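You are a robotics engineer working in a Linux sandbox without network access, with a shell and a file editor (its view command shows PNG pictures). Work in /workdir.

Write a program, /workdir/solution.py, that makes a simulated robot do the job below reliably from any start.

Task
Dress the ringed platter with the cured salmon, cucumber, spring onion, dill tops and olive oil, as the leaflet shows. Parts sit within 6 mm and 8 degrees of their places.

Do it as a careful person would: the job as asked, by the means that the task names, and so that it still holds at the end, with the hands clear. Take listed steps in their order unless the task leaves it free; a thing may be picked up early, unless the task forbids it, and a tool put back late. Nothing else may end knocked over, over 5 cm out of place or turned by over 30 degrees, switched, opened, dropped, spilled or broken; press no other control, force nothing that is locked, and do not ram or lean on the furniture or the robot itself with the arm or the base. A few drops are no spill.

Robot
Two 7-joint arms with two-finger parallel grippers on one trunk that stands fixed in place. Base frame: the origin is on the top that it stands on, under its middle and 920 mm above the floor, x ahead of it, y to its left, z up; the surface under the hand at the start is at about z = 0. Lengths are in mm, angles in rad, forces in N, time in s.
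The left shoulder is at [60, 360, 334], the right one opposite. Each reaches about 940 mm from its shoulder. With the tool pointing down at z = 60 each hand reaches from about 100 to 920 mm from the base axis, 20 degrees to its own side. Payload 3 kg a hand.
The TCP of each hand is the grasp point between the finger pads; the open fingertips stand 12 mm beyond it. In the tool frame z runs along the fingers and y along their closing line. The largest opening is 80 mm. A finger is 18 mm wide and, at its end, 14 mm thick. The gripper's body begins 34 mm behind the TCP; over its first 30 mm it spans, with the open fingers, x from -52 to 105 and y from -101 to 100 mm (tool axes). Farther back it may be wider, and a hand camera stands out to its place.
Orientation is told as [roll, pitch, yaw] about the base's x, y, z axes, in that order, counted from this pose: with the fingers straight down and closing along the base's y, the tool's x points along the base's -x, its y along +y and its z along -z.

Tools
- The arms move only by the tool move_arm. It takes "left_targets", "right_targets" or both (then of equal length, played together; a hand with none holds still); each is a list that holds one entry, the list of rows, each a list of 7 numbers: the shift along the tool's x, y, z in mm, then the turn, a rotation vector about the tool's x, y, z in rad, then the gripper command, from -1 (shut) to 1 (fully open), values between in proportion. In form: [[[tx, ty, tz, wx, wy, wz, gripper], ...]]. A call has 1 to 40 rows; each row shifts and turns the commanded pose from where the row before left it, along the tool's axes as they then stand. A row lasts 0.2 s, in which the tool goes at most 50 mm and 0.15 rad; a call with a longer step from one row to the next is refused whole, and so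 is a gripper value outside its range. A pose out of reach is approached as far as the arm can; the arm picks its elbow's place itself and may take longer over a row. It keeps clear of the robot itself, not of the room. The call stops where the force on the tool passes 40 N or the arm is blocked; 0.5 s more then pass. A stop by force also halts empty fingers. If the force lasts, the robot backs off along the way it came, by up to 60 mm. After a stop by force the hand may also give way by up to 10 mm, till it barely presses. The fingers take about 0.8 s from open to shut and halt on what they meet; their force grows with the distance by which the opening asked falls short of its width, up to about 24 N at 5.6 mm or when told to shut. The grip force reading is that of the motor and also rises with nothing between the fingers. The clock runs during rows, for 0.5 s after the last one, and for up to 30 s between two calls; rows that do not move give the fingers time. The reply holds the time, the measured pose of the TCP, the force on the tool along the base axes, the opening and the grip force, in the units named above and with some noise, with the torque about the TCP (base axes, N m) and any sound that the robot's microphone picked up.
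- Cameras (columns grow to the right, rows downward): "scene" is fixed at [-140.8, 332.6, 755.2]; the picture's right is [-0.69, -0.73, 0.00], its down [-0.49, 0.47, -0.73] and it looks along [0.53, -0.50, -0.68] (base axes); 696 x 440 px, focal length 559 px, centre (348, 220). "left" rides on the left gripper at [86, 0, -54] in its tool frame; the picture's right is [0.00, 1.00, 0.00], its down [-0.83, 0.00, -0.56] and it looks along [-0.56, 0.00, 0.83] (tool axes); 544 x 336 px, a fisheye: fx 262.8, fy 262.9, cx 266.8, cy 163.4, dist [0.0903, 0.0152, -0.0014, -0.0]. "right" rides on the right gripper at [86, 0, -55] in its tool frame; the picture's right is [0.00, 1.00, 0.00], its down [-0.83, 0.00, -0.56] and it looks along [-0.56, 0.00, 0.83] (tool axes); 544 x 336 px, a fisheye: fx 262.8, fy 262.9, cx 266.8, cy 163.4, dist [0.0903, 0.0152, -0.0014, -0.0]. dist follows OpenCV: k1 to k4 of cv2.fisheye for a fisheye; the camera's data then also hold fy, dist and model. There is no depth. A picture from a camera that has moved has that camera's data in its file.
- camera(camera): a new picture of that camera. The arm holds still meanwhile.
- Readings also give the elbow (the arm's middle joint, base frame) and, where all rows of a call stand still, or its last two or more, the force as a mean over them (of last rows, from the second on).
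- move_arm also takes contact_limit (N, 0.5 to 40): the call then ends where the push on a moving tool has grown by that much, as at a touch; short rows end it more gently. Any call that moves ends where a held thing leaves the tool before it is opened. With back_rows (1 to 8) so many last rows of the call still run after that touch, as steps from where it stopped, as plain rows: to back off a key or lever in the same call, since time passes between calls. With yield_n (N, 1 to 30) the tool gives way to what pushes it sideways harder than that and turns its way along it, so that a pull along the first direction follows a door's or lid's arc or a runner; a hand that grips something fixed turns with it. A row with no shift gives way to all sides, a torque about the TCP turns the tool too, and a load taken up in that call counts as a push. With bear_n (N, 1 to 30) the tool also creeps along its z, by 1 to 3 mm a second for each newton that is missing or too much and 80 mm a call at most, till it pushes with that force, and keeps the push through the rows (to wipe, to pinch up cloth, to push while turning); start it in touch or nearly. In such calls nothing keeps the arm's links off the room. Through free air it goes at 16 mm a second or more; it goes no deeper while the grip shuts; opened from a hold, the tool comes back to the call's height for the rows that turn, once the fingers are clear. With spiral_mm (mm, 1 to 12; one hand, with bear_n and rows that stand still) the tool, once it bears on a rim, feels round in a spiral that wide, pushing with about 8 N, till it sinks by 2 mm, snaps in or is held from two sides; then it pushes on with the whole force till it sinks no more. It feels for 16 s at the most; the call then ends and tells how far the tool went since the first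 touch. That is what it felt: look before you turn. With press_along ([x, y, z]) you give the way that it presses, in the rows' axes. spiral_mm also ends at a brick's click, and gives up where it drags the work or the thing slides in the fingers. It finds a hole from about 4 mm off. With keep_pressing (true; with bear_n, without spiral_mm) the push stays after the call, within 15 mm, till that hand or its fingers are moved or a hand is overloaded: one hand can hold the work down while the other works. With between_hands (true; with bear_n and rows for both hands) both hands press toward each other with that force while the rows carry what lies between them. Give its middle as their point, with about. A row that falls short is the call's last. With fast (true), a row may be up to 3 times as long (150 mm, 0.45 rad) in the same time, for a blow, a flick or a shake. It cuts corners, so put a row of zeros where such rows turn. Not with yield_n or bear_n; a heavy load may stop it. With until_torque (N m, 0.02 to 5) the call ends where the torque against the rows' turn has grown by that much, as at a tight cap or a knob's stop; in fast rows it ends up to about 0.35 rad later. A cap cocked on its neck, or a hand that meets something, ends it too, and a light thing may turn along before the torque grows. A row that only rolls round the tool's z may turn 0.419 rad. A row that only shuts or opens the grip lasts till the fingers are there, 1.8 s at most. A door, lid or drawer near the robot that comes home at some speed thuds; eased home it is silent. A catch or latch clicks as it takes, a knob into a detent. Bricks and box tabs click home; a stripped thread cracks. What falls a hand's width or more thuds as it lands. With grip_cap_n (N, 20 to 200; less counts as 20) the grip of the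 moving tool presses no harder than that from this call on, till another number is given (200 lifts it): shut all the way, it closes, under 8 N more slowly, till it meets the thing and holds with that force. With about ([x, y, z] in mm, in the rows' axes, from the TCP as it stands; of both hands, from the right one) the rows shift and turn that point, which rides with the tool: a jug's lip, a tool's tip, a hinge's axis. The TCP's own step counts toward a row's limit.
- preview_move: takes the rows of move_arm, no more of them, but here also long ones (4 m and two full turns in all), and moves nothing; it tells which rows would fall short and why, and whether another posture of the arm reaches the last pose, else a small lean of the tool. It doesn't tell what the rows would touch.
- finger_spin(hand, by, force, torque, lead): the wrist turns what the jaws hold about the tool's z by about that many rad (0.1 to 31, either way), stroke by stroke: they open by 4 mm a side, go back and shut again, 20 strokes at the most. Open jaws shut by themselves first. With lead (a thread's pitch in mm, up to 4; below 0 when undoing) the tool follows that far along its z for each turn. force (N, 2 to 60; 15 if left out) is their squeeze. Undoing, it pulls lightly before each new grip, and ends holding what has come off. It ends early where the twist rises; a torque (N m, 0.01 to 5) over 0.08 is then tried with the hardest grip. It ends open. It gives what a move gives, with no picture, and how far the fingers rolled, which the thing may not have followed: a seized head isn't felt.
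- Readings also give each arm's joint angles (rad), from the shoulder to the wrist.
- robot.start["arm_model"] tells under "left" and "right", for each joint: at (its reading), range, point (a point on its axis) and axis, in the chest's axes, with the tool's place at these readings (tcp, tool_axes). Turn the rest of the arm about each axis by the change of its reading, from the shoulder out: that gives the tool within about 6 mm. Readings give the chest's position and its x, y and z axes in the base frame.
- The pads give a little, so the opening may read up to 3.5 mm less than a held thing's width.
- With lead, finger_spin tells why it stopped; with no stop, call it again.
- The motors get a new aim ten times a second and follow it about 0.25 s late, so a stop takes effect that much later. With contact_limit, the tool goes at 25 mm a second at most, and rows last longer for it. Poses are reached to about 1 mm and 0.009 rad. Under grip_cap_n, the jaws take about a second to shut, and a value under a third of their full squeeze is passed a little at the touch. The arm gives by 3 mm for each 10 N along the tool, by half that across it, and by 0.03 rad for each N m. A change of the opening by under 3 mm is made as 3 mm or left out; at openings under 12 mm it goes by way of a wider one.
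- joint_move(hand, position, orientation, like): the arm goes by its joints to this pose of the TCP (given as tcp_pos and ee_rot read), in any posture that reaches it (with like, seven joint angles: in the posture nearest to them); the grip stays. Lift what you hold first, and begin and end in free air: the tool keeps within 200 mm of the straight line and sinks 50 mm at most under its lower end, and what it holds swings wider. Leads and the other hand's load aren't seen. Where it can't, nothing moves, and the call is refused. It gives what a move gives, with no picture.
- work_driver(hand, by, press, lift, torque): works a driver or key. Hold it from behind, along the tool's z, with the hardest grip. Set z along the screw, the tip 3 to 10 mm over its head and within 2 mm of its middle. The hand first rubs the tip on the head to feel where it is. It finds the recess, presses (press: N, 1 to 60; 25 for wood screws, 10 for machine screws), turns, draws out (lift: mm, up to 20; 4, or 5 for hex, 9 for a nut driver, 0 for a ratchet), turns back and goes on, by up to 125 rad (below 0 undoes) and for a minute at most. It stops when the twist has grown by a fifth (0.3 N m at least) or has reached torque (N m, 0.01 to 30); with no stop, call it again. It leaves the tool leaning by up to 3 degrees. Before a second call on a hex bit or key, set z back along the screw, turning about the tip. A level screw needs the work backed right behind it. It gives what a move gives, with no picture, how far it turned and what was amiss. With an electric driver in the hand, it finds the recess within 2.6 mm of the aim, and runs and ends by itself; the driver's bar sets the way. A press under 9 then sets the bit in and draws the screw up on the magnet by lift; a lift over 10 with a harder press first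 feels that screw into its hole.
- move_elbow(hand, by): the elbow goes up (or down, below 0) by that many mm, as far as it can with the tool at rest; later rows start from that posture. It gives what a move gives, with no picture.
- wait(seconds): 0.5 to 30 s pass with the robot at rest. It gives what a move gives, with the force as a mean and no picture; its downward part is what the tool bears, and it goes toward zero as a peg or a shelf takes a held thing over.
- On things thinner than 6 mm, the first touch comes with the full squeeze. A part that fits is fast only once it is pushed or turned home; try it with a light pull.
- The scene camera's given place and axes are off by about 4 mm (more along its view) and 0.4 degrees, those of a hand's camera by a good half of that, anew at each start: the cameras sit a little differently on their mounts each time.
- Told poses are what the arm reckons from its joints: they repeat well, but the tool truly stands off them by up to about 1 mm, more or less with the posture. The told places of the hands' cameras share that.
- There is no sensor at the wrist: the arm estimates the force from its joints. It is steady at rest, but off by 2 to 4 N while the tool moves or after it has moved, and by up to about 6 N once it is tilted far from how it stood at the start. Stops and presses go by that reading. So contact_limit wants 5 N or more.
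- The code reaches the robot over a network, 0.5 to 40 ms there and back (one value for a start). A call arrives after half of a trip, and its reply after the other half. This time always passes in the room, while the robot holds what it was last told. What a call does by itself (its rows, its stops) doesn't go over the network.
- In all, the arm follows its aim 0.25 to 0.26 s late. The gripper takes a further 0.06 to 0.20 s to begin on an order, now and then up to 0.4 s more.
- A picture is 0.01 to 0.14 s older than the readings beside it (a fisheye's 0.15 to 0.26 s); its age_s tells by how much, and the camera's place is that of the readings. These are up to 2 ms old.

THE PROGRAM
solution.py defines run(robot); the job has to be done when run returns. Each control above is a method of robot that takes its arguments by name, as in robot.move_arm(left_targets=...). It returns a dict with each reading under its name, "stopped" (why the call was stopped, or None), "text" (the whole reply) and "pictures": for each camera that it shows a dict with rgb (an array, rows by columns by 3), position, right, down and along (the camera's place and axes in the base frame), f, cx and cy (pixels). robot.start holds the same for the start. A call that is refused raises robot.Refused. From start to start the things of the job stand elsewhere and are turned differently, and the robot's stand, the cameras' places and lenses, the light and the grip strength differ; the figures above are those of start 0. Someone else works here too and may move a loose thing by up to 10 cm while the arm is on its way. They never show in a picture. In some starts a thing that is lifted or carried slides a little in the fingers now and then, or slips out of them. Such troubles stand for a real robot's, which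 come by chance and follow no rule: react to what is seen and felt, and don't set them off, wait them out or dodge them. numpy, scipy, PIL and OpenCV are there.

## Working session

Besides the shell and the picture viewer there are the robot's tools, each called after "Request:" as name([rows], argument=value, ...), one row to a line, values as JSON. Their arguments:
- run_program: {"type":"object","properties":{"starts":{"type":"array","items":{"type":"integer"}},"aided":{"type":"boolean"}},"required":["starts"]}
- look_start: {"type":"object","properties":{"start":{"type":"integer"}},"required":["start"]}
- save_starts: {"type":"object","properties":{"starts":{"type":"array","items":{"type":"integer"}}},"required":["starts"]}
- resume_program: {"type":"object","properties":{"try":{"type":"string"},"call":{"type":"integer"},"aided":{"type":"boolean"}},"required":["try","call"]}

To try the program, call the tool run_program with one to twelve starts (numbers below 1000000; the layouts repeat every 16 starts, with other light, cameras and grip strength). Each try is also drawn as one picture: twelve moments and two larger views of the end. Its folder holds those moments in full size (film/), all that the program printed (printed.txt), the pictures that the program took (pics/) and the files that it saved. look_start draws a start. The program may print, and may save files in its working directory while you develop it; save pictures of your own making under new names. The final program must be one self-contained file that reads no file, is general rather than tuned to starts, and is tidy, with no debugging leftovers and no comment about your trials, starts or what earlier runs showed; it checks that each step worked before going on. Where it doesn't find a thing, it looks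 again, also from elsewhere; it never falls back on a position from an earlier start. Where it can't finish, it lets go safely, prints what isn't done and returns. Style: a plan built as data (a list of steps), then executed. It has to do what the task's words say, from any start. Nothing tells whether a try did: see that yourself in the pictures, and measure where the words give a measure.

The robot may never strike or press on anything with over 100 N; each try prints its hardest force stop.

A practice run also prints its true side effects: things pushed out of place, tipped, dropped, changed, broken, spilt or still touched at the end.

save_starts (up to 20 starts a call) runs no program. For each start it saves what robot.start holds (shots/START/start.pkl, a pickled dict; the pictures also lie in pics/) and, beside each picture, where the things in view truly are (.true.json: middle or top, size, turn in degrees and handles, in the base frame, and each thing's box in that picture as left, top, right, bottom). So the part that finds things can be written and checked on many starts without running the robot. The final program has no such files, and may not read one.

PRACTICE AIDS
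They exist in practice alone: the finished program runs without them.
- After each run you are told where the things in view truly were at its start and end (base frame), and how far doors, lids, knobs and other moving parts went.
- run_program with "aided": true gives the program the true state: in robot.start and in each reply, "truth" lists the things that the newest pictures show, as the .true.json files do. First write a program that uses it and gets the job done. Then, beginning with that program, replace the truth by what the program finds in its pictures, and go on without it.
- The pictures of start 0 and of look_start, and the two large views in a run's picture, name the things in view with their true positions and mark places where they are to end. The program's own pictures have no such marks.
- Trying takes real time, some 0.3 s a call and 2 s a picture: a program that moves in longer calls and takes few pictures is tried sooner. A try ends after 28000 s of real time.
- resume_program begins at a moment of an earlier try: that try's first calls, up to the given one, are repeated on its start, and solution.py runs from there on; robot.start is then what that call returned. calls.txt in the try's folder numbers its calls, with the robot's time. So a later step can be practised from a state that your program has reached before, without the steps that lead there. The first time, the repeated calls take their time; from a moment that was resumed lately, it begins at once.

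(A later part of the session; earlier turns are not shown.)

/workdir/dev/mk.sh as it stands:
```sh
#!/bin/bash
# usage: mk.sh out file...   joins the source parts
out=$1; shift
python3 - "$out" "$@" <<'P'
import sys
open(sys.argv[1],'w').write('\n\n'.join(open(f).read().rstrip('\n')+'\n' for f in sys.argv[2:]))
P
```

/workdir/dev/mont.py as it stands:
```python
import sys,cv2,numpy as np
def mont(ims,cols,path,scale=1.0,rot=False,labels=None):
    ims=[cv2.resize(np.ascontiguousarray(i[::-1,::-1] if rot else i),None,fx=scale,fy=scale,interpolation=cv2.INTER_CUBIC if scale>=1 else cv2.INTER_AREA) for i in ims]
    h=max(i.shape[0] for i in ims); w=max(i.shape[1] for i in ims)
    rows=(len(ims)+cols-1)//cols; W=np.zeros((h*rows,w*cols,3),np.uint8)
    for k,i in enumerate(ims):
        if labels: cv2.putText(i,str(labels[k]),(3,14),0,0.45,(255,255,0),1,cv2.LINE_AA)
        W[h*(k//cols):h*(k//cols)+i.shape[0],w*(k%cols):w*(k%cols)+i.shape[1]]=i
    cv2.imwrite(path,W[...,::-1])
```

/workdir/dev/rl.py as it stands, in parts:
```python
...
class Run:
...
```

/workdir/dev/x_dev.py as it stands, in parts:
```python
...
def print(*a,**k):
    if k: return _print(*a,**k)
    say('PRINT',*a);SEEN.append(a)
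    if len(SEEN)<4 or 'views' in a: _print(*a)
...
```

```bash
cd /workdir/dev; cat src/70_grasp.py; cat k.sh d.sh c.sh; ls /workdir/runs | tail -20
```

```text
# ---------------------------------------------------------------- choosing a grasp

FINGER_MARGIN, HAND_MARGIN = 1.0, 4.0

# A tool pose, the posture at the free point above it, and the way from that pose to that point.
Approach = namedtuple("Approach", "tool posture way cost")
# Tool poses in a part's frame with their costs, how to close on it, and the opening that passes it.
Holds = namedtuple("Holds", "frames costs pinch opening")
# How a hand takes a part, and for which goal.
Grasp = namedtuple("Grasp", "arm approach holds goal cost")


def side_holds(kind, span, pinch, spare, pitches, offsets):
    """Holds that close across a part's axis, between the two heights of `span`."""
    low, high = span
    pitch, height, offset = (grid.ravel() for grid in np.meshgrid(
        np.array(pitches) * DEG, np.arange(high + 6, low + 4, -2.7), offsets))
    frames = pose(np.c_[offset, 0 * offset, height], attitude(0, pitch))
    x, _, z = np.moveaxis(carried(inverse(frames), UP * np.arange(low, high + 1)[:, None]), -1, 0)
    contact = ((np.abs(x) < 8) & (z > -7.5) & (z < 10)).sum(-1)
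    costs = 3 * ramp(contact, 15, 0) + np.abs(offset) / 5
    if kind.slender:
        costs += np.abs(height - (low + high) / 2) / 6
    hand = beads(HAND_CAPSULES)
    room = Part(kind, np.zeros(3), UP).distance(carried(frames, hand[:, :3])) - hand[:, 3]
    keep = (contact >= 6) & (room.min(-1) > 5)
    return Holds(frames[keep], costs[keep], pinch, pinch.width + spare)


def seating_holds(kind):
    """Holds that leave a part's lower end free and in sight."""
    if kind.slender:
        return side_holds(kind, kind.handle, kind.pinch, 14.0, range(-54, 19, 6), range(-4, 5, 2))
    return side_holds(kind, kind.handle, kind.pinch, 10.0, range(-60, 61, 6), range(-8, 9, 4))


def handle_holds(kind):
    return side_holds(kind, kind.handle, kind.pinch, 10.0, range(-90, 91, 6), range(-8, 9, 4))


def head_holds(kind):
    """Holds that close on a bushy head, also askew to the stem."""
    middle = pose(np.mean(kind.handle) * UP - UP)
    options = [(pitch * DEG, skew * DEG, short) for pitch in np.r_[-114:-41:12, 42:115:12]
               for skew in (0, -25, 25, -45, 45) for short in (0, 2, 4, 6)]
    frames = [middle @ pose(rotation=attitude(0, pitch) @ turn(UP, skew)) @ pose(-short * UP)
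              for pitch, skew, short in options]
    costs = [2 * skew ** 2 + (short / 4) ** 2 for _, skew, short in options]
    pinch = kind.pinch._replace(width=kind.pinch.width + 2)
    return Holds(np.array(frames), np.array(costs), pinch, pinch.width + 5)


def stem_holds(kind):
    """Holds on the bare stem of a slender part."""
    height, radius = kind.outline[-1]
    return side_holds(kind, (height - 22, height), Pinch(2 * radius, 0.6, 1.2), 7.0,
                      np.r_[-114:-41:12, 42:115:12], np.r_[-9.5:-3:1.5, 0, 3.5:10:1.5])


def end_holds(kind):
    """Holds that close on the two ends of a round part."""
    axes = np.array([[0, 1, 0], [0, 0, 1], [1, 0, 0.0]]).T
    shifts = np.array([(-short, aside, kind.height / 2 - 0.5)
                       for short in range(0, 13, 3) for aside in range(-9, 10, 3)])
    frames = np.concatenate([pose(shifts, axes), pose(shifts, axes @ turn(UP, np.pi))])
    pinch = kind.pinch._replace(width=kind.height + 1)
    return Holds(frames, 2 + norm(frames[:, :2, 3]) / 7, pinch, kind.height + 10.0)


def centred(load):
    """A part in the tool frame, as the closing fingers have pushed it between them."""
    height = np.clip((4 * UP - load.foot) @ load.axis, 0, load.kind.height)
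    if abs(load.axis[1]) > 0.9:
        height = load.kind.height / 2
    return replace(load, foot=load.foot - load.at(height) * [0, 1, 0])


def clearance_costs(arm, tools, opening, but):
    """A cost for the narrowness round each tool pose; infinite where the hand does not fit."""
    costs = np.full(len(tools), np.inf)
    lowest = carried(tools, finger_points(opening))[..., 2].min(-1)
    fits = np.flatnonzero(lowest > FINGER_MARGIN)
    fits = fits[arm.column_gap(tools[fits]) > BODY_MARGIN - 3]
    if len(fits):
        fingers, body = arm.hand_gaps(tools[fits], opening, but)
        costs[fits] = np.where((fingers > FINGER_MARGIN) & (body > HAND_MARGIN),
                               1.2 * ramp(fingers, 4, 1) + 0.8 * ramp(body, 16, 4), np.inf)
    return costs


def find_approach(arm, tools, costs, opening, load_of, but, start=None):
    """The cheapest of the tool poses that the arm can reach in a straight move, or None.

    If the arm is to bring the load along, `start` is the posture that it comes from.
    """
    for q, index in arm.ranked_postures(tools, costs, EASY_POSTURE if start is None else start):
        free = (arm.body_gap(q, arm.other.parked) > BODY_MARGIN) & (arm.link_gap(q) > 8)
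        if start is not None:
            room = spill_room(arm.chain.tool_pose(np.linspace(start, q, 5)), load_of(tools[0]))
            free &= room.min(0) > np.minimum(room[0], 0) - 1
        for posture, k in list(zip(q[free], index[free]))[::4]:
            tool, load = tools[k], load_of(tools[k])
            rise = unit(UP - tool[2, 1] * tool[:3, 1])
            for way in [rise] + [-tool[:3, 2]] * int(arm.column_gap(tool) < 80):
                lengths = np.arange(55, 140, 10)
                room = arm.travel_room(shifted(tool, way * lengths[:, None]), load, but)
                way = way * lengths[np.argmax(room > 0)]
                (track,), (good,) = arm.chain.follow(posture[None], way, 5)
                passing = shifted(tool, way * np.array([0.1, 0.25, 0.5, 0.75])[:, None])
                if (good and room.max() > 0
                        and arm.body_gap(track, arm.other.parked).min() > BODY_MARGIN
                        and np.isfinite(clearance_costs(arm, passing, opening, but)).all()):
                    strain = 3 * max(0.35 - arm.chain.leeway(track).min(), 0)
                    return Approach(tool, track[-1], way, costs[k] + strain)
    return None


@dataclass
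class Seat:
    """A goal: the part stands upright with its foot at a point, so deep in what receives it."""
    foot: np.ndarray
    depth: float
    facing: np.ndarray = None  # where its heavy side should be
    cost = 0.0

    def tools(self, arm, load, count=36):
        """Tool poses that bring the load there, and the cost of each.

        Those are cheap in which the two hands' cameras can look at it across each other.
        """
        upright = swing(DOWNWARD @ load.axis, UP) @ DOWNWARD
        rotations = turn(UP, np.arange(count) * 2 * np.pi / count) @ upright
        tools = pose(self.foot - rotations @ load.foot, rotations)
        watched_from = unit((arm.other.chain.shoulder - self.foot) * [1, 1, 0])
        crossing = np.abs(rotations[:, :, 1] @ watched_from)
        in_the_way = ramp(-rotations[:, :, 2] @ watched_from, 0.1, 0.6)
        costs = lean_costs(tools) + 1.5 * ramp(crossing, 0.85, 0.3) + 3 * in_the_way
        if self.facing is not None:
            costs += 8 * ramp(rotations @ load.belly @ self.facing, 0.75, -1)
        return tools, costs


@dataclass
class Stopover:
    """A goal: the part stands or lies on a free spot, from where it is easier to take."""
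    spots: np.ndarray
    standing: bool
    cost = 5.0

    def tools(self, arm, load, count=12):
        kind = load.kind
        leans = np.arange(-42, 43, 3) * DEG
        tilts = angle_between(attitude(0, leans) @ load.axis, UP)
        resting = 0 if self.standing else (78 if kind is DILL else 90) * DEG
        fall = np.abs(tilts - resting)
        costs = np.where(fall < 22 * DEG, (fall / (12 * DEG)) ** 2 + (leans / 0.7) ** 2, np.inf)
        best = np.argsort(costs)[:4]
        rotations = attitude(np.arange(count)[:, None] * 2 * np.pi / count, leans[best])
        corners = np.vstack([circle(radius, height, 16)
                             for height, radius in kind.outline + kind.crown])
        corners = carried(pose(rotation=rotations) @ load.frame, corners)
        under = (rotations @ load.middle) * [1, 1, 0] + (corners[..., 2:].min(-2) - 0.7) * UP
        spots = self.spots[:count // 4]
        tools = pose(spots[:, None, None] - under, rotations)
        behind = carried(tools, load.at(180)[None])[..., 0, :] * [1, 1, 0] + 150 * UP
        room = np.minimum(arm.scene.leaflet_distance(behind), (behind - arm.chain.shoulder)[..., 0])
        costs = costs[best] + 0.3 * np.arange(len(spots))[:, None, None] + 3 * ramp(room, 170, 80)
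        return tools.reshape(-1, 4, 4), costs.ravel()


def free_spots(arm, part):
    """Level spots with room all round that are handy for the arm, the best first."""
    scene = arm.scene
    cells = map_points(0)[::3, ::3].reshape(-1, 3)
    cells[:, 2] = scene.support(cells)
    level = np.maximum(-map_lookup(scene.boards, cells), map_lookup(scene.bare, cells) - 10)
    room = [scene.rack_distance(cells), scene.leaflet_distance(cells)]
    room += [norm(cells[:, :2] - middle) - radius + 15 for middle, radius, _ in scene.discs()]
    room += [other.distance(cells + 15 * UP) for other in scene.parts if other is not part]
    room = np.min(room, 0)
    reach = norm((cells - arm.chain.shoulder)[:, :2])
    need = part.kind.height / 2 + 12
    score = np.minimum(room, 100) + np.minimum(level, need + 15) - np.abs(reach - 430) / 6
    score[(level < need) | (room < need + 12) | (reach < 270)] = -np.inf
    score[(cells[:, 0] < arm.chain.shoulder[0] + 130) | ~scene.in_work_area(cells)] = -np.inf
    spots = []
    while len(spots) < 3 and np.isfinite(score.max()):
        spots.append(cells[score.argmax()])
        score[norm(cells - spots[-1]) < 70] = -np.inf
    return np.reshape(spots, (-1, 3))


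def find_delivery(arm, posture, load, opening, goal, but=()):
    """How the arm brings a load from that posture to the goal, or None."""
    tools, costs = goal.tools(arm, load)
    drops = np.repeat([0.5, 2.5, 4.5, 7], len(tools))
    tools = shifted(np.tile(tools, (4, 1, 1)), drops[:, None] * UP)
    costs = np.tile(costs, 4) + drops + clearance_costs(arm, tools, opening, but)
    return find_approach(arm, tools, costs, opening, lambda tool: load, but, posture)


def lean_costs(tools):
    return (angle_between(tools[..., :3, 2], -UP) / (45 * DEG)) ** 2


def find_grasp(arm, part, holds, goal):
    """How the arm takes the part so that it can bring it to the goal, or None."""
    level = unit(np.cross(UP, part.axis + [1e-6, 0, 0]))
    frame = pose(part.foot, np.c_[np.cross(level, part.axis), level, part.axis])
    spins = np.r_[-60:61:5, 120:241:5] if part.tilt > 60 * DEG else np.arange(0, 360, 15)
    tools = frame @ pose(rotation=turn(UP, spins * DEG)) @ holds.frames[:, None]
    costs = holds.costs[:, None] + lean_costs(tools) + 4 * np.abs(tools[..., 2, 1])
    if part.kind is DILL and part.tilt < 60 * DEG:
        costs += 2 * (tools[..., :3, 1] @ part.belly) ** 2
    costs[angle_between(tools[..., :3, 2], -UP) > 66 * DEG] = np.inf
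    for tool in arm.shunned:
        if norm(tool[:3, 3] - part.middle) < part.kind.height:
            costs += 3 * ramp(np.abs(tools[..., :3, :3] - tool[:3, :3]).max((-1, -2)), 0.5, 0.1)

    def load_of(tool):
        return part.moved(inverse(tool))

    totals, opening = np.full(costs.shape, np.inf), holds.opening
    waiting = [k for k in np.argsort(costs.min(1)) if np.isfinite(costs[k].min())]
    for _ in range(8):
        while waiting and costs[waiting[0]].min() < totals.min() + 1:
            k = waiting.pop(0)
            tried = np.isfinite(costs[k])
            taking = clearance_costs(arm, tools[k, tried], opening, [part])
            if np.isfinite(taking).any():
                ends, end_costs = goal.tools(arm, load_of(tools[k, 0]), 12)
                giving = end_costs + clearance_costs(arm, ends, opening, [part])
                totals[k, tried] = costs[k, tried] + taking + giving.min(initial=np.inf)
        approach = find_approach(arm, tools.reshape(-1, 4, 4), totals.ravel(), opening, load_of,
                                 [part])
        if approach is None:
            totals[:] = np.inf
        elif find_delivery(arm, approach.posture, load_of(approach.tool), opening, goal, [part]):
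            return Grasp(arm, approach, holds, goal, approach.cost + goal.cost)
        else:
            axes = inverse(tools[:, 0])[:, :3, :3] @ part.axis
            totals[angle_between(axes, load_of(approach.tool).axis) < 8 * DEG] = np.inf
    return None


def plan_grasp(arms, part, seat):
    """The best way to take the part: straight to its seat, or else by way of a free spot."""
    kind, best = part.kind, None
    any_side = handle_holds(kind)
    options = [(seating_holds(kind), None)]
    if kind is DILL:
        options += [(head_holds(kind), False), (stem_holds(kind), False)]
    elif kind is ONION:
        options += [(any_side, False), (end_holds(kind), False)]
    else:
        options += [(any_side, True)]
        options += [(any_side, False), (end_holds(kind), False)] * int(part.tilt > 45 * DEG)
    for holds, standing in options:
        for arm in arms:
            if best is None or best.cost > (3 if standing is None else Stopover.cost + 1):
                goal = seat if standing is None else Stopover(free_spots(arm, part), standing)
                grasp = find_grasp(arm, part, holds, goal)
                if grasp and (best is None or grasp.cost + 0.5 < best.cost):
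                    best = grasp
        if best and best.goal is not seat or best and standing:
            break
    if best is None:
        raise Setback(f"no hand can take the {kind.name} where it is")
    return best
#!/bin/bash
# k.sh run kindword [exclude]: the log of the steps with that word
awk -v w="$2" '/ == /{on=index($0,w)} on' /workdir/runs/$1/dev.txt | grep -v -E "setback in|fit take|changed by as|the force on the tool changed|sweep|move short \[[- ]*[01]\.[0-9 ][- ]*[01]\.[0-9 ][- ]*[01]\.[0-9 ]?\]|${3:-zzzz}" | sed -E 's/ +/ /g; s/^ ?[0-9]+ //; s/\[ /[/g; s/fit measure_load moved/ML/; s/fit measure_seated moved/MS/; s/\] \[[-0-9. ]*\]$/]/; s/(T[0-9]+) \[.*/\1/; s/PRINT the [a-z ]* on /P /; s/ n 1[0-9]$//' | python3 -c "
import sys,re
last=''
for l in sys.stdin:
    l=l.rstrip();m=re.search(r'squeeze ask (\S+) gap (\S+) F (\S+)',l)
    if m: print(' '+'/'.join(m.groups()),end='');continue
    if ' ML ' in l and l.split()[:2]==last.split()[:2]: continue
    print('\n'+l[:120],end='');last=l
print()"
#!/bin/bash
# d.sh run from to [grep -v pattern]
awk -v a=${2:-0} -v b=${3:-99999} '$1>=a && $1<=b' /workdir/runs/$1/dev.txt | grep -v -E "setback in|fit take|changed by as|the force on the tool changed|sweep|move short \[[- ]*[01]\.[0-9 ][- ]*[01]\.[0-9 ][- ]*[01]\.[0-9 ]?\]|${4:-zzzz}" | sed -E 's/ +/ /g; s/\[ /[/g; s/fit measure_load moved/ML/; s/\] \[[-0-9. ]*\]$/]/; s/(T[0-9]+) \[.*/\1/; s/PRINT the [a-z ]* on /P /' | cut -c1-125
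#!/bin/bash
# c.sh run t0 t1 : calls in a time window
python3 - "$@" <<'P'
import sys,re
for l in open(f'/workdir/runs/{sys.argv[1]}/calls.txt'):
    m=re.search(r'([0-9.]+) s',l)
    if m and float(sys.argv[2])<=float(m.group(1))<=float(sys.argv[3]): print(l.strip()[:70],end=' | ')
print()
P
030_start5
031_start1
031_start10
031_start19
031_start5
032_start1
032_start10
032_start16
032_start19
032_start5
033_start48
033_start50
033_start52
033_start54
033_start55
033_start56
033_start57
033_start59
033_start60
033_start63
```

```bash
cd /workdir/dev; for r in 59 57 50; do echo "#### $r"; ./k.sh 033_start$r dill "inspect" | cut -c1-130; done
```

```text
#### 59

v166 == the dill top on ring 1
v169 plan right StopoverFalse cost 6.8 lean -1 axis -73 h 58 off 2 w 34.8 32.7/33.0/0.0 31.8/31.9/0.1 30.7/31.1/0.1 29.9/30.0/0.0 
v170 release right side -150 gap 26.3 stem y 1.0 belly -134 spin []
v173 plan right Seat cost 3.4 lean 24 axis -54 h 61 off 4 w 32.8 31.5/31.9/0.1 30.7/29.7/5.1
v176 ML [2.7 0.2 -0.4] 1 deg a0.87 top [423.2 -218.7 110. ] t1 | err [5.2 0.3 1. ] T1
v178 ML [-0.9 -0.5 0.1] 1 deg a0.88 top [419.5 -218.6 92.9] t1 | err [4.5 0.4 0.9] T1
v180 ML [-0.2 0.2 0. ] 1 deg a0.79 top [420.4 -218.1 79.1] t1 | err [4.4 0.9 1.1] T1
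v180 release right side 20 gap 29.7 stem y 0.6 belly 179 spin -151
v182 MS [0.2 -1.7 0. ] 0 deg a0.59 top [417.1 -221. 52.7] t1 | err [3.1 0. -1.3] T9
v182 == the dill top on ring 3
v185 plan right StopoverFalse cost 5.8 lean -0 axis 77 h 58 off 2 w 34.8 32.4/32.5/0.0 31.3/29.1/26.1
v186 move short [-0.1 0.2 4.8] F 4.1
v186 release right side -0 gap 31.1 stem y 0.0 belly -25 spin []
v189 plan right Seat cost 4.0 lean 42 axis -36 h 58 off 4 w 32.8 31.5/31.9/0.1 30.7/31.1/0.3 29.9/30.2/2.3
v192 ML [1.5 -0.5 0. ] 2 deg a0.80 top [319.4 -161.4 109.6] t2 | err [2.4 -0.4 0.6] T2
v194 ML [0.8 -0.1 0. ] 1 deg a0.77 top [319.3 -161.1 92.5] t0 | err [3.3 -1.1 1.5] T0
v196 ML [-0.6 -0. 0. ] 0 deg a0.65 top [319.3 -161. 78.6] t0 | err [3.3 -1. 1.6] T0
v196 release right side -1 gap 30.2 stem y 1.4 belly -179 spin -149
v198 MS [0.1 -1.7 0. ] 0 deg a0.64 top [316. -162.8 52.1] t0 | err [2. -0.8 -1.9] T7
v198 == the dill top on ring 5
v201 plan left Seat cost 7.6 lean 54 axis -24 h 69 off 4 w 32.8 31.5/31.9/0.1 30.7/31.1/0.1 29.9/30.2/0.7 29.4/30.0/1.7
v204 ML [0.3 -0.6 1.4] 7 deg a0.48 top [320.6 -281. 110.8] t7 | err [1.6 -3. 2.8] T2
v206 ML [-0.3 -0.3 -0.3] 11 deg a0.18 top [320.2 -279.1 91.2] t11 | err [0.2 -3.1 2.2] T8
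v208 ML [1.8 -2.7 1.1] 21 deg a0.12 top [323.1 -282.6 79.1] t21 | err [1.1 -7.6 -2.9] T14
v208 release left side -47 gap 29.4 stem y -2.0 belly -178 spin -148
v210 MS [-3. -3.1 -0. ] 0 deg a0.24 top [315.7 -280.9 52.3] t0 | err [-12.3 -16.9 4.3] T55
v213 MS [-0.2 -0.1 0. ] 0 deg a0.22 top [318.5 -278. 52.3] t0 | err [-9.5 -14. 4.3] T55
v213 MS [-2.3 1.7 -0. ] 0 deg a0.31 roll [318.8 -278.3 33.4] t0 | err [-0.2 -0.3 0.4] T0
v213 P ring 5: it does not sit in its place
v213 == the dill top on ring 5
v219 P ring 5: no hand can take the dill top where it is
v219 == the dill top on ring 5
v222 P ring 5: no hand can take the dill top where it is
v222 == the dill top on ring 5
v225 P ring 5: no hand can take the dill top where it is
v225 == the dill top on ring 5
v228 P ring 5: no hand can take the dill top where it is
v228 == the dill top on ring 5
v231 P ring 5: no hand can take the dill top where it is
v231 == the dill top on ring 5
v234 P ring 5: no hand can take the dill top where it is
v234 == the dill top on ring 5
v237 P ring 5: no hand can take the dill top where it is
v237 == the dill top on ring 5
v240 P ring 5: no hand can take the dill top where it is
v243 PRINT Not done: the dill top on ring 5
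v243 PRINT 243 views 1927 s
#### 57

v194 == the dill top on ring 1
v197 plan right StopoverFalse cost 6.5 lean 9 axis -102 h 57 off 4 w 34.8 32.7/32.9/0.1 31.7/31.9/0.1 30.7/30.9/0.0 29.7/29.9/0.0 
v198 P ring 1: it has slipped out of the fingers
v202 search [463.7 67.4 75.5] 16 top [464.5 75.8 22.1] t114
v202 == the dill top on ring 1
v205 plan right Seat cost 2.9 lean 35 axis -42 h 61 off 4 w 32.8 31.5/32.0/0.1 30.8/31.1/0.0 29.9/29.5/6.2
v208 ML [-0.6 -0.8 -0.5] 1 deg a0.83 top [419.6 -219.3 109.5] t1 | err [2.6 -0.3 0.5] T2
v210 ML [0.2 0.5 0.1] 0 deg a0.83 top [419.4 -217.9 91.4] t1 | err [2.4 0.1 1.4] T1
v212 ML [-0. -0.2 0. ] 1 deg a0.76 top [419.4 -219.1 77.7] t1 | err [2.4 -0.1 0.7] T1
v212 release right side 20 gap 29.4 stem y 0.0 belly -180 spin -151
v214 MS [1.4 -3.2 0. ] 0 deg a0.86 top [417.6 -223.1 54.1] t1 | err [2.6 -0.1 0.1] T8
v217 MS [0.7 -0. 0. ] 0 deg a0.64 top [418.4 -223.4 53.8] t11 | err [3.4 -0.4 -0.2] T8
v217 MS [-1.2 -0.5 -0. ] 0 deg a0.78 roll [418.4 -219.2 32.5] t0 | err [0.4 0.8 -0.5] T0
v217 P ring 1: it does not sit in its place
v217 == the dill top on ring 1
v217 plan right Seat cost 0.5 lean 12 axis 0 h 58 off 0 w 32.8 31.5/32.0/0.0 30.8/31.0/0.1 29.8/30.0/0.0 28.8/29.0/0.0 27.8/28.1/0
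v220 ML [-0.9 -1.5 0.4] 3 deg a0.86 top [417.5 -221.1 109.3] t3 | err [-3.5 -2.1 0.3] T3
v222 ML [0.4 0.1 3.3] 0 deg a0.89 top [419. -219.4 94. ] t1 | err [-3. -2.4 4. ] T1
v224 ML [0.2 -0.2 2.4] 1 deg a0.86 top [418.8 -219.2 93.5] t1 | err [-2.2 -2.2 5.5] T1
v226 ML [-0.1 0.5 -0. ] 1 deg a0.60 top [418.1 -218.8 77.1] t1 | err [-1.9 -1.8 6.1] T1
v226 release right side -0 gap 26.6 stem y 1.0 belly -180 spin 106
v228 MS [0. 0. 0.] 0 deg a0.00 top [415.4 -219.6 52.1] t1 | err [-1.6 -2.6 -1.9] T7
v231 MS [-0.3 -0.3 0. ] 0 deg a0.56 top [415.1 -219.9 52.1] t1 | err [-1.9 -2.9 -1.9] T7
v231 == the dill top on ring 3
v234 plan right StopoverFalse cost 6.6 lean 0 axis 114 h 57 off 2 w 34.8 32.3/32.6/0.1 31.4/31.6/0.0 30.4/30.6/0.1 29.4/29.6/0.1 2
v235 release right side -90 gap 25.3 stem y -0.0 belly 2 spin []
v238 plan right Seat cost 4.3 lean 36 axis -42 h 61 off 4 w 32.8 31.5/32.0/0.0 30.8/31.0/0.0 29.8/30.0/0.0 28.8/29.0/0.1 27.8/28.1
v241 ML [-1.4 9.7 -1.7] 14 deg a0.17 top [318.9 -150.3 109. ] t14 | err [2.9 -1.3 -4. ] T23
v241 P ring 3: it has shifted in the fingers
v241 == the dill top on ring 3
v243 ML [1.8 0.3 1.6] 2 deg a0.83 top [316.2 -138.9 106.9] t2 | err [0.2 -2.9 0.9] T1
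v245 ML [-0.3 0.4 0.2] 2 deg a0.84 top [318.2 -161.5 93.1] t2 | err [0.2 -3.5 2.1] T3
v247 ML [-0.6 -0.3 0. ] 1 deg a0.62 top [317.3 -162. 77.6] t1 | err [0.3 -3. 2.6] T1
v247 release right side -11 gap 24.6 stem y 0.8 belly -157 spin 169
v249 MS [-1.9 -0.8 0. ] 0 deg a0.45 top [311.4 -163.8 53.1] t1 | err [-3.6 -3.8 -0.9] T8
v252 MS [2.2 0. -0. ] 0 deg a0.67 top [315.5 -162.9 53.1] t1 | err [0.5 -2.9 -0.9] T8
v252 == the dill top on ring 5
v255 plan left Seat cost 2.6 lean 35 axis -42 h 59 off 4 w 32.8 31.5/32.0/0.1 30.8/31.2/0.3 30.0/27.2/24.3
v256 P ring 5: it has slipped out of the fingers
v260 search [596.1 102.3 64.9] 16 top [597.1 102.3 9.7] t78
v260 == the dill top on ring 5
v263 plan left Seat cost 2.8 lean 30 axis -48 h 61 off 4 w 32.8 31.5/32.0/0.1 30.8/31.0/0.1 29.8/29.1/6.0
v266 ML [-2.1 0.3 0.8] 3 deg a0.61 top [315.2 -278.9 110.8] t3 | err [0.2 -0.9 0.8] T2
v268 ML [2.2 -1. 0. ] 4 deg a0.73 top [320.6 -280.3 92.3] t4 | err [2.6 -1.3 1.3] T3
v270 ML [-0.2 0.2 0.4] 0 deg a0.72 top [318.4 -279.6 91.8] t0 | err [2.4 -1.6 1.8] T1
v272 ML [-0.5 0.6 0. ] 1 deg a0.70 top [317.1 -279.1 77.8] t1 | err [2.1 -1.1 1.8] T1
v272 release left side -12 gap 28.9 stem y 0.8 belly -179 spin -148
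v274 MS [-0.7 -0.5 0. ] 0 deg a0.45 top [313.8 -279.3 53.3] t1 | err [1.8 -1.3 0.3] T8
v277 MS [-0.4 -0.9 -0. ] 0 deg a0.69 top [314.1 -279.7 53.3] t1 | err [2.1 -1.7 0.3] T8
v280 PRINT 280 views 2218 s
#### 50

v207 == the dill top on ring 1
v210 plan right StopoverFalse cost 7.4 lean -1 axis -73 h 58 off 2 w 34.8 32.3/32.5/0.1 31.3/31.5/0.0 30.3/30.4/0.1 29.2/29.6/0.0 
v211 release right side -120 gap 25.7 stem y 0.7 belly -134 spin []
v214 plan left Seat cost 3.2 lean 36 axis -42 h 58 off 4 w 32.8 31.5/31.5/0.0 30.3/29.8/4.6
v217 ML [-0.5 -0. -0.5] 6 deg a0.76 top [421.8 -70.3 109.2] t6 | err [0.8 -1.3 0.2] T2
v219 ML [-3. 2.1 -2.5] 9 deg a0.49 top [418.6 -68.2 89.5] t9 | err [-1.4 0.8 -2.5] T6
v219 P ring 1: it has shifted in the fingers
v219 == the dill top on ring 1
v221 ML [1.7 -0.7 -1.3] 4 deg a0.24 top [424.7 -70.4 108.3] t4 | err [-10.3 6.6 -1.7] T37
v223 ML [1.8 -1. -1.7] 5 deg a0.32 top [423.3 -71.6 90. ] t5 | err [-9.7 6.4 -3. ] T37
v225 ML [-0.1 0. -0. ] 0 deg a0.33 top [421.6 -70.7 77.6] t0 | err [-9.4 6.3 -1.4] T32
v225 P ring 1: it has missed the hole
v225 == the dill top on ring 1
v227 ML [-0.3 0.4 4.9] 2 deg a0.85 top [422.5 -66.9 114.2] t2 | err [2.5 -1.9 -0.8] T1
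v229 ML [0. -0.1 1.5] 2 deg a0.87 top [421.9 -69.7 93.1] t1 | err [2.9 -1.7 0.1] T1
v231 ML [0.1 0. 0. ] 0 deg a0.81 top [421.5 -71. 77.5] t0 | err [2.5 -2. 0.5] T0
v231 release left side -22 gap 29.8 stem y 1.9 belly -178 spin -147
v233 MS [0. 0.4 0. ] 0 deg a0.77 top [417.4 -69.3 53.8] t0 | err [3.4 -2.3 -0.2] T2
v233 == the dill top on ring 3
v236 plan right StopoverFalse cost 7.6 lean 0 axis -73 h 58 off 2 w 34.8 32.5/30.4/21.2
v237 P ring 3: it has slipped out of the fingers
v241 search [505.3 -150.8 64.1] 16 top [504.4 -147.7 8.8] t78
v241 == the dill top on ring 3
v244 plan right StopoverFalse cost 7.2 lean -0 axis -73 h 58 off 2 w 34.8 32.8/32.3/4.8
v245 release right side 120 gap 32.3 stem y -0.8 belly 135 spin []
v248 plan right Seat cost 3.2 lean 42 axis -36 h 61 off 4 w 32.8 31.5/32.0/0.2 30.8/31.3/0.3 30.1/28.2/22.1
v249 STOP move_arm row 6 (right hand): the held thing left the tool; the commanded
v251 ML [-6.7 -1.7 -2.1] 4 deg a0.82 top [311.9 -14.5 108.3] t3 | err [4.9 -0.5 1.3] T2
v253 ML [-1. 0.1 1. ] 3 deg a0.77 top [317.6 -12.4 92.9] t3 | err [3.6 -0.4 1.9] T3
v255 ML [-0.7 -0.2 -0.1] 1 deg a0.78 top [318.5 -13. 92.3] t1 | err [3.5 0. 1.3] T1
v257 ML [0.2 -0.1 0. ] 2 deg a0.75 top [319.1 -13. 78.5] t1 | err [3.1 -0. 1.5] T1
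v257 move short [-0.1 0.3 2.7] F 22.6
v257 release right side 9 gap 27.4 stem y 0.7 belly -179 spin -150
v259 MS [-0.9 0.6 0. ] 0 deg a0.85 top [314.6 -13.1 55.2] t2 | err [2.6 -0.1 1.2] T1
v259 == the dill top on ring 5
v262 plan left StopoverFalse cost 7.2 lean -0 axis 73 h 58 off 2 w 34.8 32.5/32.6/0.0 31.4/31.6/0.1 30.4/30.8/0.1 29.6/29.8/0.1 28
v263 release left side 150 gap 26.2 stem y -0.1 belly 45 spin []
v266 plan right Seat cost 2.3 lean 36 axis -42 h 59 off 0 w 32.8 31.5/32.0/0.1 30.8/31.3/1.9
v267 P ring 5: it has slipped out of the fingers
v271 search [317.5 -127.8 109.4] 15 top [314.5 -13. 55.2] t3
v271 == the dill top on ring 5
v284 P ring 5: no dill top is to be seen
v284 == the dill top on ring 5
v297 P ring 5: no dill top is to be seen
v297 == the dill top on ring 5
v307 P ring 5: no dill top is to be seen
v307 == the dill top on ring 5
v317 P ring 5: no dill top is to be seen
v317 == the dill top on ring 5
v327 P ring 5: no dill top is to be seen
v327 == the dill top on ring 5
v340 P ring 5: no dill top is to be seen
v340 == the dill top on ring 5
v350 P ring 5: no dill top is to be seen
v350 == the dill top on ring 5
v360 P ring 5: no dill top is to be seen
v363 PRINT Not done: the dill top on ring 5
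v363 PRINT 363 views 2635 s
```

```bash
cd /workdir; cat runs/033_start57/printed.txt | head -50; ls runs/033_start57 runs/032_start5; cat start0/pics/000_scene.true.json 2>/dev/null | head -c 1500
```

```text
the salmon roll on ring 5: it has slipped out of the fingers
the dill top on ring 1: it has slipped out of the fingers
the dill top on ring 1: it does not sit in its place
280 views 2218 s
runs/032_start5:
calls.txt
dev.txt
film.png
log.pkl
printed.txt
solution.py

runs/033_start57:
calls.txt
dev.txt
film.png
printed.txt
solution.py
```

```bash
cd /workdir/runs; ls -d 03[0-2]* 029* 028*; grep -h EXP 032*/dev.txt | sed -E 's/ +/ /g; s/\[ /[/g; s/^ ?[0-9]+ v[0-9]+ EXP//' | cut -c1-170 | head -40; du -sh /workdir/runs; find /workdir/runs -name log.pkl | wc -l
```

```text
028_start46
029_start40
030_start1
030_start10
030_start13
030_start16
030_start19
030_start3
030_start30
030_start5
031_start1
031_start10
031_start19
031_start5
032_start1
032_start10
032_start16
032_start19
032_start5
 3.7 0.5 | T1 y-151 c[-3. 2.2] z54 s[-0.7 2.1]0 | T2 y-151 c[-6.6 2. ] z54 s[-2.6 0.9]0 | T5 y-151 c[-7.6 0.3] z54 s[-2.6 0.9]0
 4.5 1 | T1 y-151 c[-3.4 2.5] z54 s[-1.2 2.4]0 | T5 y-151 c[-7.5 1.4] z54 s[-1.7 1.5]0 | T6 y-151 c[-8.4 1.9] z54 s[-2.5 2. ]0
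 fail it has shifted in the fingers
 3.7 0.5 | T1 y-150 c[-3.9 1.5] z54 s[-1.7 0.9]0 | T3 y-150 c[-6.7 1.2] z54 s[-1.7 0.9]0 | T5 y-150 c[-7.5 1.9] z54 s[-1.7 0.9]0
 4.5 1 | T0 y-151 c[-4.1 1.4] z54 s[-1.1 0.2]0 | T2 y-151 c[-8.3 1. ] z54 s[-3.3 0.7]0 | T2 y-151 c[-8.9 0.2] z54 s[-3.3 0.7]0
 3 1.5 | T1 y-151 c[-3.3 1.7] z54 s[-1.1 1.1]0 | T3 y-150 c[-7.5 1.3] z54 s[-1.7 0.4]0 | T4 y-150 c[-7.4 -0.1] z54 s[-1.7 0.4]0
 3.7 0.5 | T1 y-149 c[-3.3 1.9] z54 s[-1. -0.1]0 | T3 y-150 c[-6.1 1.6] z54 s[-1. -0.1]0 | T5 y-149 c[-6.8 0.8] z54 s[-1. -0.1]0
 4.5 1 | T0 y-150 c[-3.4 1.3] z54 s[-1.2 0.8]0 | T1 y-150 c[-8.3 0.2] z54 s[-3.3 -0.1]0 | T2 y-150 c[-8.3 0.2] z54 s[-3.3 -0.1]0
 3 1.5 | T2 y-150 c[-3.6 1.2] z54 s[-1.4 0.7]0 | T3 y-150 c[-7.8 0.9] z54 s[-2. -0.1]0 | T4 y-150 c[-8.4 0.1] z54 s[-2. -0.1]0
 3.7 0.5 | T0 y-150 c[-3. 1.5] z54 s[-1.4 0.2]0 | T1 y-150 c[-6.4 0.5] z53 s[-2.2 0.8]0 | T3 y-150 c[-7.8 0.3] z54 s[-2.2 0.8]0
 4.5 1 | T0 y-150 c[-3. 1.4] z54 s[-1.4 0.1]0 | T2 y-151 c[-8.6 0.9] z54 s[-3.6 0.6]0 | T3 y-151 c[-8.6 0.9] z54 s[-3.6 0.6]0
 3 1.5 | T2 y-151 c[-4.1 1.5] z54 s[-1.2 0.4]0 | T3 y-151 c[-8.4 1.2] z54 s[-2.6 0.3]0 | T4 y-151 c[-9. 0.4] z54 s[-3.4 0.9]0
 3.7 0.5 | T1 y-151 c[-3. 1.4] z54 s[-1.4 0.1]0 | T1 y-151 c[-5.8 1.1] z54 s[-2.2 0.7]0 | T4 y-151 c[-7.2 1. ] z54 s[-2.2 0.7]0
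 fail it has shifted in the fingers
 4.5 1 | T0 y-151 c[-3.2 1. ] z54 s[0.8 -0. ]0 | T9 y-147 c[-6.2 1. ] z53 s[-0.2 -0. ]0 | T9 y-147 c[-6.2 1. ] z53 s[-0.2 -0. ]0
 fail it has shifted in the fingers
 4.5 1 | T1 y-150 c[-4. 2.2] z54 s[-2.2 1.2]0 | T4 y-150 c[-9.4 0.7] z53 s[-3.6 0.8]0 | T4 y-150 c[-9.4 0.7] z54 s[-3.6 0.8]0
 3 1.5 | T1 y-150 c[-5.1 1.3] z54 s[-2.8 1.2]0 | T3 y-150 c[-8.7 1.1] z53 s[-4.2 0.8]0 | T6 y-150 c[-9.5 1.6] z53 s[-4.2 0.8]0
 3.7 0.5 | T2 y-149 c[-5.5 1.8] z54 s[-2.4 1.2]0 | T2 y-149 c[-8.2 1. ] z54 s[-3.7 0.8]0 | T4 y-149 c[-9.6 0.7] z54 s[-3.7 0.8]0
 4.5 1 | T2 y-150 c[-5. 2.4] z54 s[-2.4 0.9]0 | T4 y-150 c[-10. 1.7] z53 s[-4.6 1. ]0 | T5 y-150 c[-11.3 1.4] z54 s[-4.6 1. ]0
 3 1.5 | T2 y-149 c[-4.5 1.9] z54 s[-2.8 0.9]0 | T3 y-149 c[-8.6 0.8] z54 s[-3.3 0. ]0 | T5 y-149 c[-9.5 1.3] z54 s[-3.3 0. ]0
 fail it has shifted in the fingers
 4.5 1 | T0 y-151 c[-3. 1.2] z54 s[-0. 0.7]0 | T3 y-151 c[-7.2 -0.1] z54 s[-2.1 0. ]0 | T4 y-151 c[-7.2 -0.1] z54 s[-2.1 0. ]0
 fail it has shifted in the fingers
929M	/workdir/runs
40
```

```bash
cd /workdir/dev; cat src/40_view.py; cat rl.py; grep -n "def register" -A32 src/50_counter.py; cat t24.py
```

```text
# ---------------------------------------------------------------- pictures


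class Lens:
    """A hand camera: its fisheye, its white, and how it sits against where it is said to sit."""

    def __init__(self, picture):
        self.focal = np.array([picture["f"], picture["fy"]])
        self.centre = np.array([picture["cx"], picture["cy"]])
        self.terms = [*picture["dist"][::-1], 1.0]
        self.correction = np.eye(4)
        self.white = None

    def project(self, points):
        across = np.maximum(np.hypot(points[..., 0], points[..., 1]), 1e-9)
        angle = np.minimum(np.arctan2(across, points[..., 2]), 1.8)
        bent = angle * np.polyval(self.terms, angle * angle)
        return points[..., :2] * (bent / across)[..., None] * self.focal + self.centre


def camera_pose(picture):
    axes = np.array([picture["right"], picture["down"], picture["along"]]).T
    return pose(picture["position"], Rotation.from_matrix(axes).as_matrix())


def sample(image, spots):
    """The image's values at pixel places (..., 2)."""
    if image.ndim == 3:
        return np.stack([sample(image[..., k], spots) for k in range(3)], -1)
    return ndimage.map_coordinates(image, [spots[..., 1], spots[..., 0]], np.float32, order=1,
                                   mode="nearest")


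def ramp(value, low, high):
    return np.clip((value - low) / (high - low), 0, 1)


def between(value, low, high, soft):
    return ramp(np.minimum(value - low, high - value), -soft, soft)


# Tests on red, green and blue, which are scaled so that the platter has 100 of each.
COLOURS = {
    "green": lambda r, g, b: ramp((1.15 * g - r - 0.15 * b - 0.6) / (g + 4), 0.02, 0.1) * (b < g),
    "stalk": lambda r, g, b: ramp(g / (r + 0.5), 0.9, 0.96) * between(b / (g + 0.5), 0.2, 0.95, 0.05),
    "red": lambda r, g, b: ramp((r - 1.55 * g) / (r + 5), 0.02, 0.16),
    "yellow": lambda r, g, b: between((r - 1.5) / (g + 0.5), 0.96, 1.27, 0.04)
    * ramp((b + 1) / (g + 0.5), 0.44, 0.3),
    "wood": lambda r, g, b: between(r / (g + 0.5), 1.14, 1.5, 0.04)
    * between(b / (g + 0.5), 0.35, 0.9, 0.05) * ramp(g, 16, 26),
    "pale": lambda r, g, b: between(b / (r + 0.5), 0.75, 1.35, 0.06) * ramp(g, 25, 40),
    "white": lambda r, g, b: between(b / (r + 0.5), 0.8, 1.3, 0.06) * ramp(g, 50, 66),
    "grey": lambda r, g, b: between(b / (r + 0.5), 0.65, 1.4, 0.06) * ramp(g, 66, 50)
    * (1 - COLOURS["green"](r, g, b)),
    "blue": lambda r, g, b: ramp(b / (g + 3), 1.2, 1.6),
    "dark": lambda r, g, b: ramp(np.maximum(r, b), 32, 22) * (1 - COLOURS["green"](r, g, b)),
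}


class View:
    """One picture of a hand camera, with the places where the robot itself is in the way."""

    def __init__(self, picture, lens, tool, gap, bodies):
        self.rgb, self.lens = np.asarray(picture["rgb"]), lens
        self.told = camera_pose(picture)
        self.masks = {}
        self.clear_depth = np.full(self.rgb.shape[:2], 5000, np.float32)
        hand = np.split(finger_points(gap), 2)
        hand += [np.array([(x, y + d, z) for x in (-20, 24) for d in (0, 20) for z in (-34, -50)])
                 for y in range(-100, 100, 20)]
        for ball in sorted(bodies, key=lambda ball: -norm(ball[:3] - self.eye)):
            sight = ball[:3] - self.eye
            if angle_between(sight, self.told[:3, 2]) < 1.3:
                self.cover(carried(pose(ball[:3], swing(UP, sight)), circle(ball[3], 0, 16)),
                           norm(sight))
        for points in hand:
            self.cover(carried(tool, points), 0, margin=9)
        self.clear_depth[[0, 1, -2, -1]] = self.clear_depth[:, [0, 1, -2, -1]] = 0

    def cover(self, points, depth, margin=0):
        hull = cv2.convexHull(self.project(points).round().astype(np.int32))
        cv2.fillConvexPoly(self.clear_depth, hull, float(depth))
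        cv2.polylines(self.clear_depth, [hull], True, float(depth), 2 * margin + 1)

    @property
    def frame(self):
        return self.told @ self.lens.correction

    @property
    def eye(self):
        return self.frame[:3, 3]

    def project(self, points):
        frame = self.frame
        return self.lens.project((points - frame[:3, 3]) @ frame[:3, :3])

    def shows(self, points, spots=None):
        """Whether each point is in the picture and not behind the robot."""
        spots = self.project(points) if spots is None else spots
        index = np.clip(spots.round().astype(int), 0, np.array(self.rgb.shape[1::-1]) - 1)
        return self.clear_depth[index[..., 1], index[..., 0]] > norm(points - self.eye)

    def unexplained(self, scene, but=()):
        """An image that is 0 where the leaflet or a known part shows, and 1 elsewhere."""
        image = np.ones(self.rgb.shape[:2], np.uint8)
        cv2.fillPoly(image, [self.project(scene.leaflet_outline()).astype(np.int32)], 0)
        for part in set(scene.parts) - set(but):
            for low, high, radius in part.kind.bulk:
                points = np.vstack([circle(radius + 3, h, 16) for h in (low - 2, high + 3)])
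                spots = self.project(carried(part.frame, points))
                if angle_between(part.middle - self.eye, self.told[:3, 2]) < 1.3:
                    cv2.fillConvexPoly(image, cv2.convexHull(spots.round().astype(np.int32)), 0)
        return image

    def pixel_size(self, point):
        return norm(point - self.eye) / self.lens.focal[0]

    def mask(self, colour):
        """How surely each pixel has the colour, from 0 to 1."""
        if colour not in self.masks:
            smooth = cv2.GaussianBlur(self.rgb.astype(np.float32), (0, 0), 0.8)
            r, g, b = np.moveaxis(smooth * (100 / self.lens.white), -1, 0)
            self.masks[colour] = COLOURS[colour](r, g, b).astype(np.float32)
        return self.masks[colour]


def consensus(views, points, image_of, prior=0.0):
    """The mean, over the views that show each point, of an image made from each view."""
    total, weight = np.zeros(points.shape[:-1]), np.full(points.shape[:-1], prior + 1e-6)
    for view in views:
        spots = view.project(points)
        shown = view.shows(points, spots)
        total += shown * sample(image_of(view), spots)
        weight += shown
    return total / weight


def coloured(views, points, colour):
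    return consensus(views, points, lambda view: view.mask(colour))
"load the log of a dev run"
import pickle,glob,numpy as np,cv2,lib
from lib import *
from data import crop,overlay,compare
from mont import mont
np.set_printoptions(precision=1,suppress=True,linewidth=200)
KINDS={k.name:k for k in (OIL,CUP,CURL,SALMON,ONION,DILL)}
def cooked(r): return r and Part(KINDS[r[0]],r[1],r[2],step=None if r[3] is None else PLAN[r[3]])
def pp(p): return f'{p.kind.name[-4:]} {p.middle} t{p.tilt/DEG:.0f}' if p else 'None'
class Run:
    def __init__(s,name):
        s.dir=sorted(glob.glob(f'/workdir/runs/*{name}' if '_' in str(name) else f'/workdir/runs/*_start{name}'))[-1]
        s.L,s.sc,s.cal=pickle.load(open(s.dir+'/log.pkl','rb'));s.lens={}
    def view(s,k):
        e=s.L[k];p=dict(e['picture'],rgb=cv2.imdecode(e['picture']['rgb'],1))
        if e['side'] not in s.lens:
            l=s.lens[e['side']]=Lens(p);l.correction,l.white=s.cal[e['side']]
        return View(p,s.lens[e['side']],e['tool'],e['gap'],e['bodies'])
    def scene(s,k=None):
        d=dict(s.sc);d['parts']=[cooked(r) for r in (d['parts'] if k is None else s.L[k]['parts'])]
        return Scene(**{k:v for k,v in d.items() if k in Scene.__dataclass_fields__})
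    def where(s,tag): return [k for k,e in enumerate(s.L) if tag in e['tag']]
    def truth(s,k,p):
        T=[t for t in s.L[k]['truth'] if t['name'][-4:]==p.kind.name[-4:] and norm(p.middle-t['centre'])<30]
        return min(T,key=lambda t:norm(p.middle-t['centre'])) if T else None
    def cook(s,k):
        "a Cook on a kinematic stand-in, in the state of view k"
        import sim
        n=int(s.dir.split('start')[-1]);rb=sim.Fake(n);rb.note=print;e=s.L[k]
        Arm.has_grip=lambda s:True;c=Cook(rb,PLAN);cols=c.scene.columns;vars(c.scene).update(vars(s.scene(k)));c.scene.columns=cols
        for a in c.arms:
            d=e['arms'][a.side];rb.d[a.side+'_finger_gap']=d['gap'];a.read(rb.put(a.side,d['q']));a.load=cooked(d['load']);a.opening=d['opening'];a.asked_gap=min(d['gap'],80)
        return c
67:def register(view, scene):
68-    """Shift a view so that it shows the platter's rim where it is known to be.
69-
70-    Returns the shift, which is how far the hand truly stands off, or None if the rim is not there.
71-    """
72-    middle, total = scene.platter[:3, 3], np.zeros(3)
73-    for reach in (5, 3):
74-        outward, edge, normals = rim_edges(view, middle - total, scene.platter_radius, reach)
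75-        points = middle + PLATTER_RIM * UP + scene.platter_radius * outward
76-        clear = ~scene.hides(points, view.eye)
77-
78-        def misses(shift):
79-            across = ((view.project(points - shift) - edge) * normals).sum(-1)
80-            return np.r_[across[clear], shift]
81-
82-        found = least_squares(misses, total, loss="cauchy", f_scale=0.7)
83-        if (np.abs(found.fun) < 1).sum() < 18:
84-            return None
85-        total = found.x
86-    view.told = shifted(view.told, total)
87-    return total
88-
89-
90-def platter_white(views, middle):
91-    points = middle + circle(np.array([10, 55, 68, 80])[:, None, None], PLATTER_FLOOR, 36)
92-    colours = [sample(view.rgb, view.project(points))[view.shows(points)] for view in views]
93-    return np.median(np.vstack(colours), 0)
94-
95-
96-def best_rectangle(evidence, middle):
97-    """Frame and sides of the rectangle round `middle` that takes in the most of a map."""
98-    step, half = 2.0, 130
99-    grid = np.moveaxis(step * np.mgrid[-half:half + 1, -half:half + 1, :1], 0, -1)[:, :, 0]
import sys
from rl import *
r=Run(sys.argv[1]);ims=[]
for k in map(int,sys.argv[2:]):
    e=r.L[k];v=r.view(k);sc=r.scene(k);err=register(v,sc)
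    H=[s for s,a in e['arms'].items() if a['load']]
    if H: a=e['arms'][H[0]];p=cooked(a['load']).moved(a['tool'])
    else: p=sc.parts[-1]
    im,to=crop(v,p.middle,45,300)
    a,b=to(np.array([p.foot,p.at(80)]));
    for s in np.linspace(0,1,12): cv2.circle(im,tuple((a+s*(b-a)).round().astype(int).tolist()),1,(255,0,255),-1)
    ims.append(im)
mont(ims,4,'../v/a.png',labels=sys.argv[2:])
```

```bash
cd /workdir/dev; ls -la /workdir/runs/*/log.pkl | awk '{print $5/1e6,$9}' | sed 's#/workdir/runs/##' | tr '\n' ';' | cut -c1-1500; echo; ./k.sh 029_start40 dill inspect | cut -c1-120 | head -40; cat data.py | head -30
```

```text
11.9494 003_start0/log.pkl;22.0558 005_start7/log.pkl;19.8501 006_start10/log.pkl;25.5393 009_start0/log.pkl;25.5393 009_start6/log.pkl;31.0909 010_start16/log.pkl;31.0909 010_start18/log.pkl;28.3151 010_start19/log.pkl;28.3151 010_start22/log.pkl;31.0909 010_start23/log.pkl;28.3151 010_start24/log.pkl;32.2014 010_start25/log.pkl;31.0909 010_start27/log.pkl;28.3151 010_start28/log.pkl;29.4256 010_start30/log.pkl;9.00884 011_start3/log.pkl;8.87925 011_start5/log.pkl;10.5046 012_start1/log.pkl;38.3021 012_start3/log.pkl;8.87941 012_start5/log.pkl;13.4955 018_start1/log.pkl;9.04288 018_start10/log.pkl;18.7406 018_start3/log.pkl;15.622 030_start1/log.pkl;17.1911 030_start10/log.pkl;20.5123 030_start13/log.pkl;18.3076 030_start16/log.pkl;15.7318 030_start19/log.pkl;22.8192 030_start3/log.pkl;16.7546 030_start30/log.pkl;16.6058 030_start5/log.pkl;18.2559 031_start1/log.pkl;17.2028 031_start10/log.pkl;20.6162 031_start19/log.pkl;17.7183 031_start5/log.pkl;17.7392 032_start1/log.pkl;29.5014 032_start10/log.pkl;17.6119 032_start16/log.pkl;22.0997 032_start19/log.pkl;17.2171 032_start5/log.pkl;


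import pickle,numpy as np
RUNS=[16,18,19,22,23,24,25,27,28,30]
def load(s): return pickle.load(open(f'/workdir/runs/010_start{s}/log.pkl','rb'))
import lib
def views(s):
    L,T=load(s);lens={}
    for e in L:
        lens.setdefault(e['side'],lib.Lens(e['picture']))
        e['v']=lib.View(e['picture'],lens[e['side']],e['tool'],e['gap'],e['bodies'])
    return L,T,lens
def ready(s):
    L,T,lens=views(s)
    P=np.array([t for t in T if 'platter' in t['name']][0]['centre'])
    V=[e['v'] for e in L if e['tag'] in ('survey','cal')]
    m,r=lib.fit_rim(V,P,list(lens.values()))
    for l in lens.values(): l.white=lib.platter_white([v for v in V if v.lens is l],m)
    return L,T,m
import cv2
def crop(v,c,half=32,n=200,gamma=.7):
    "upright virtual picture centred on c"
    d=lib.unit(c-v.eye);r=lib.unit(np.cross(d,lib.UP));u=np.cross(d,r)
    a,b=np.meshgrid(np.linspace(-half,half,n),np.linspace(-half,half,n))
    uv=v.project(c+a[...,None]*r+b[...,None]*u).astype(np.float32)
    im=cv2.remap(v.rgb,uv[...,0],uv[...,1],cv2.INTER_CUBIC)
    im=(255*np.clip(im/v.lens.white*.8,0,1)**gamma).astype(np.uint8)
    def to(p):
        q=p-v.eye;q=q*(np.linalg.norm(c-v.eye)/(q@d))[...,None]
        return np.stack([q@r,q@u],-1)/(2*half)*(n-1)+(n-1)/2
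    return im,to
def scene_of(s):awk: fatal: cannot open file `/workdir/runs/029_start40/dev.txt' for reading: No such file or directory
```

```bash
cd /workdir/dev; export OMP_NUM_THREADS=1; ./mk.sh lib.py src/*.py; cat > /tmp/a.py <<'E'
from rl import *
r=Run('032_start10')
ks=[k for k,e in enumerate(r.L) if 'line_up' in e['tag'] and any(a['load'] and 'dill' in a['load'][0] for a in e['arms'].values())]
print(ks)
print([t for t in r.L[ks[0]]['truth'] if t['name'][-4:] in(' top','roll')][:6])
E
PYTHONPATH=.:$PYTHONPATH python3 /tmp/a.py | cut -c1-1500
```

```text
[48, 49, 50, 51, 54, 55, 56, 57, 60, 61, 64, 65, 68, 69, 70, 71, 74, 75, 78, 79, 82, 83, 86, 87, 90, 91, 94, 95]
[{'name': 'salmon roll', 'centre': [416.0, -122.0, 33.0], 'size': [29.0, 28.0, 30.0], 'yaw': -82.0, 'tilt': 0, 'foot_top_z': [18.0, 48.0]}, {'name': 'dill top', 'centre': [624.0, 143.0, 6.0], 'size': [30.0, 32.0, 72.0], 'yaw': -67.0, 'tilt': 78, 'foot_top_z': [-22.0, 34.0]}, {'name': 'salmon roll', 'centre': [354.0, -317.0, 23.0], 'size': [29.0, 28.0, 30.0], 'yaw': 174.0, 'tilt': 0, 'foot_top_z': [8.0, 38.0]}, {'name': 'dill top', 'centre': [418.0, 125.0, 6.0], 'size': [30.0, 32.0, 72.0], 'yaw': 13.0, 'tilt': 78, 'foot_top_z': [-22.0, 34.0]}, {'name': 'salmon roll', 'centre': [490.0, -288.0, 15.0], 'size': [29.0, 28.0, 30.0], 'yaw': -11.0, 'tilt': 0, 'foot_top_z': [0.0, 30.0]}, {'name': 'dill top', 'centre': [415.0, -124.0, 109.0], 'size': [30.0, 32.0, 72.0], 'yaw': -110.0, 'tilt': 1, 'foot_top_z': [73.0, 146.0]}]
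```

```bash
cd /workdir/dev; export OMP_NUM_THREADS=1; PYTHONPATH=.:$PYTHONPATH python3 t24.py 032_start10 48 49 50 51 52 53 54 55
```

```text
(no output)
```

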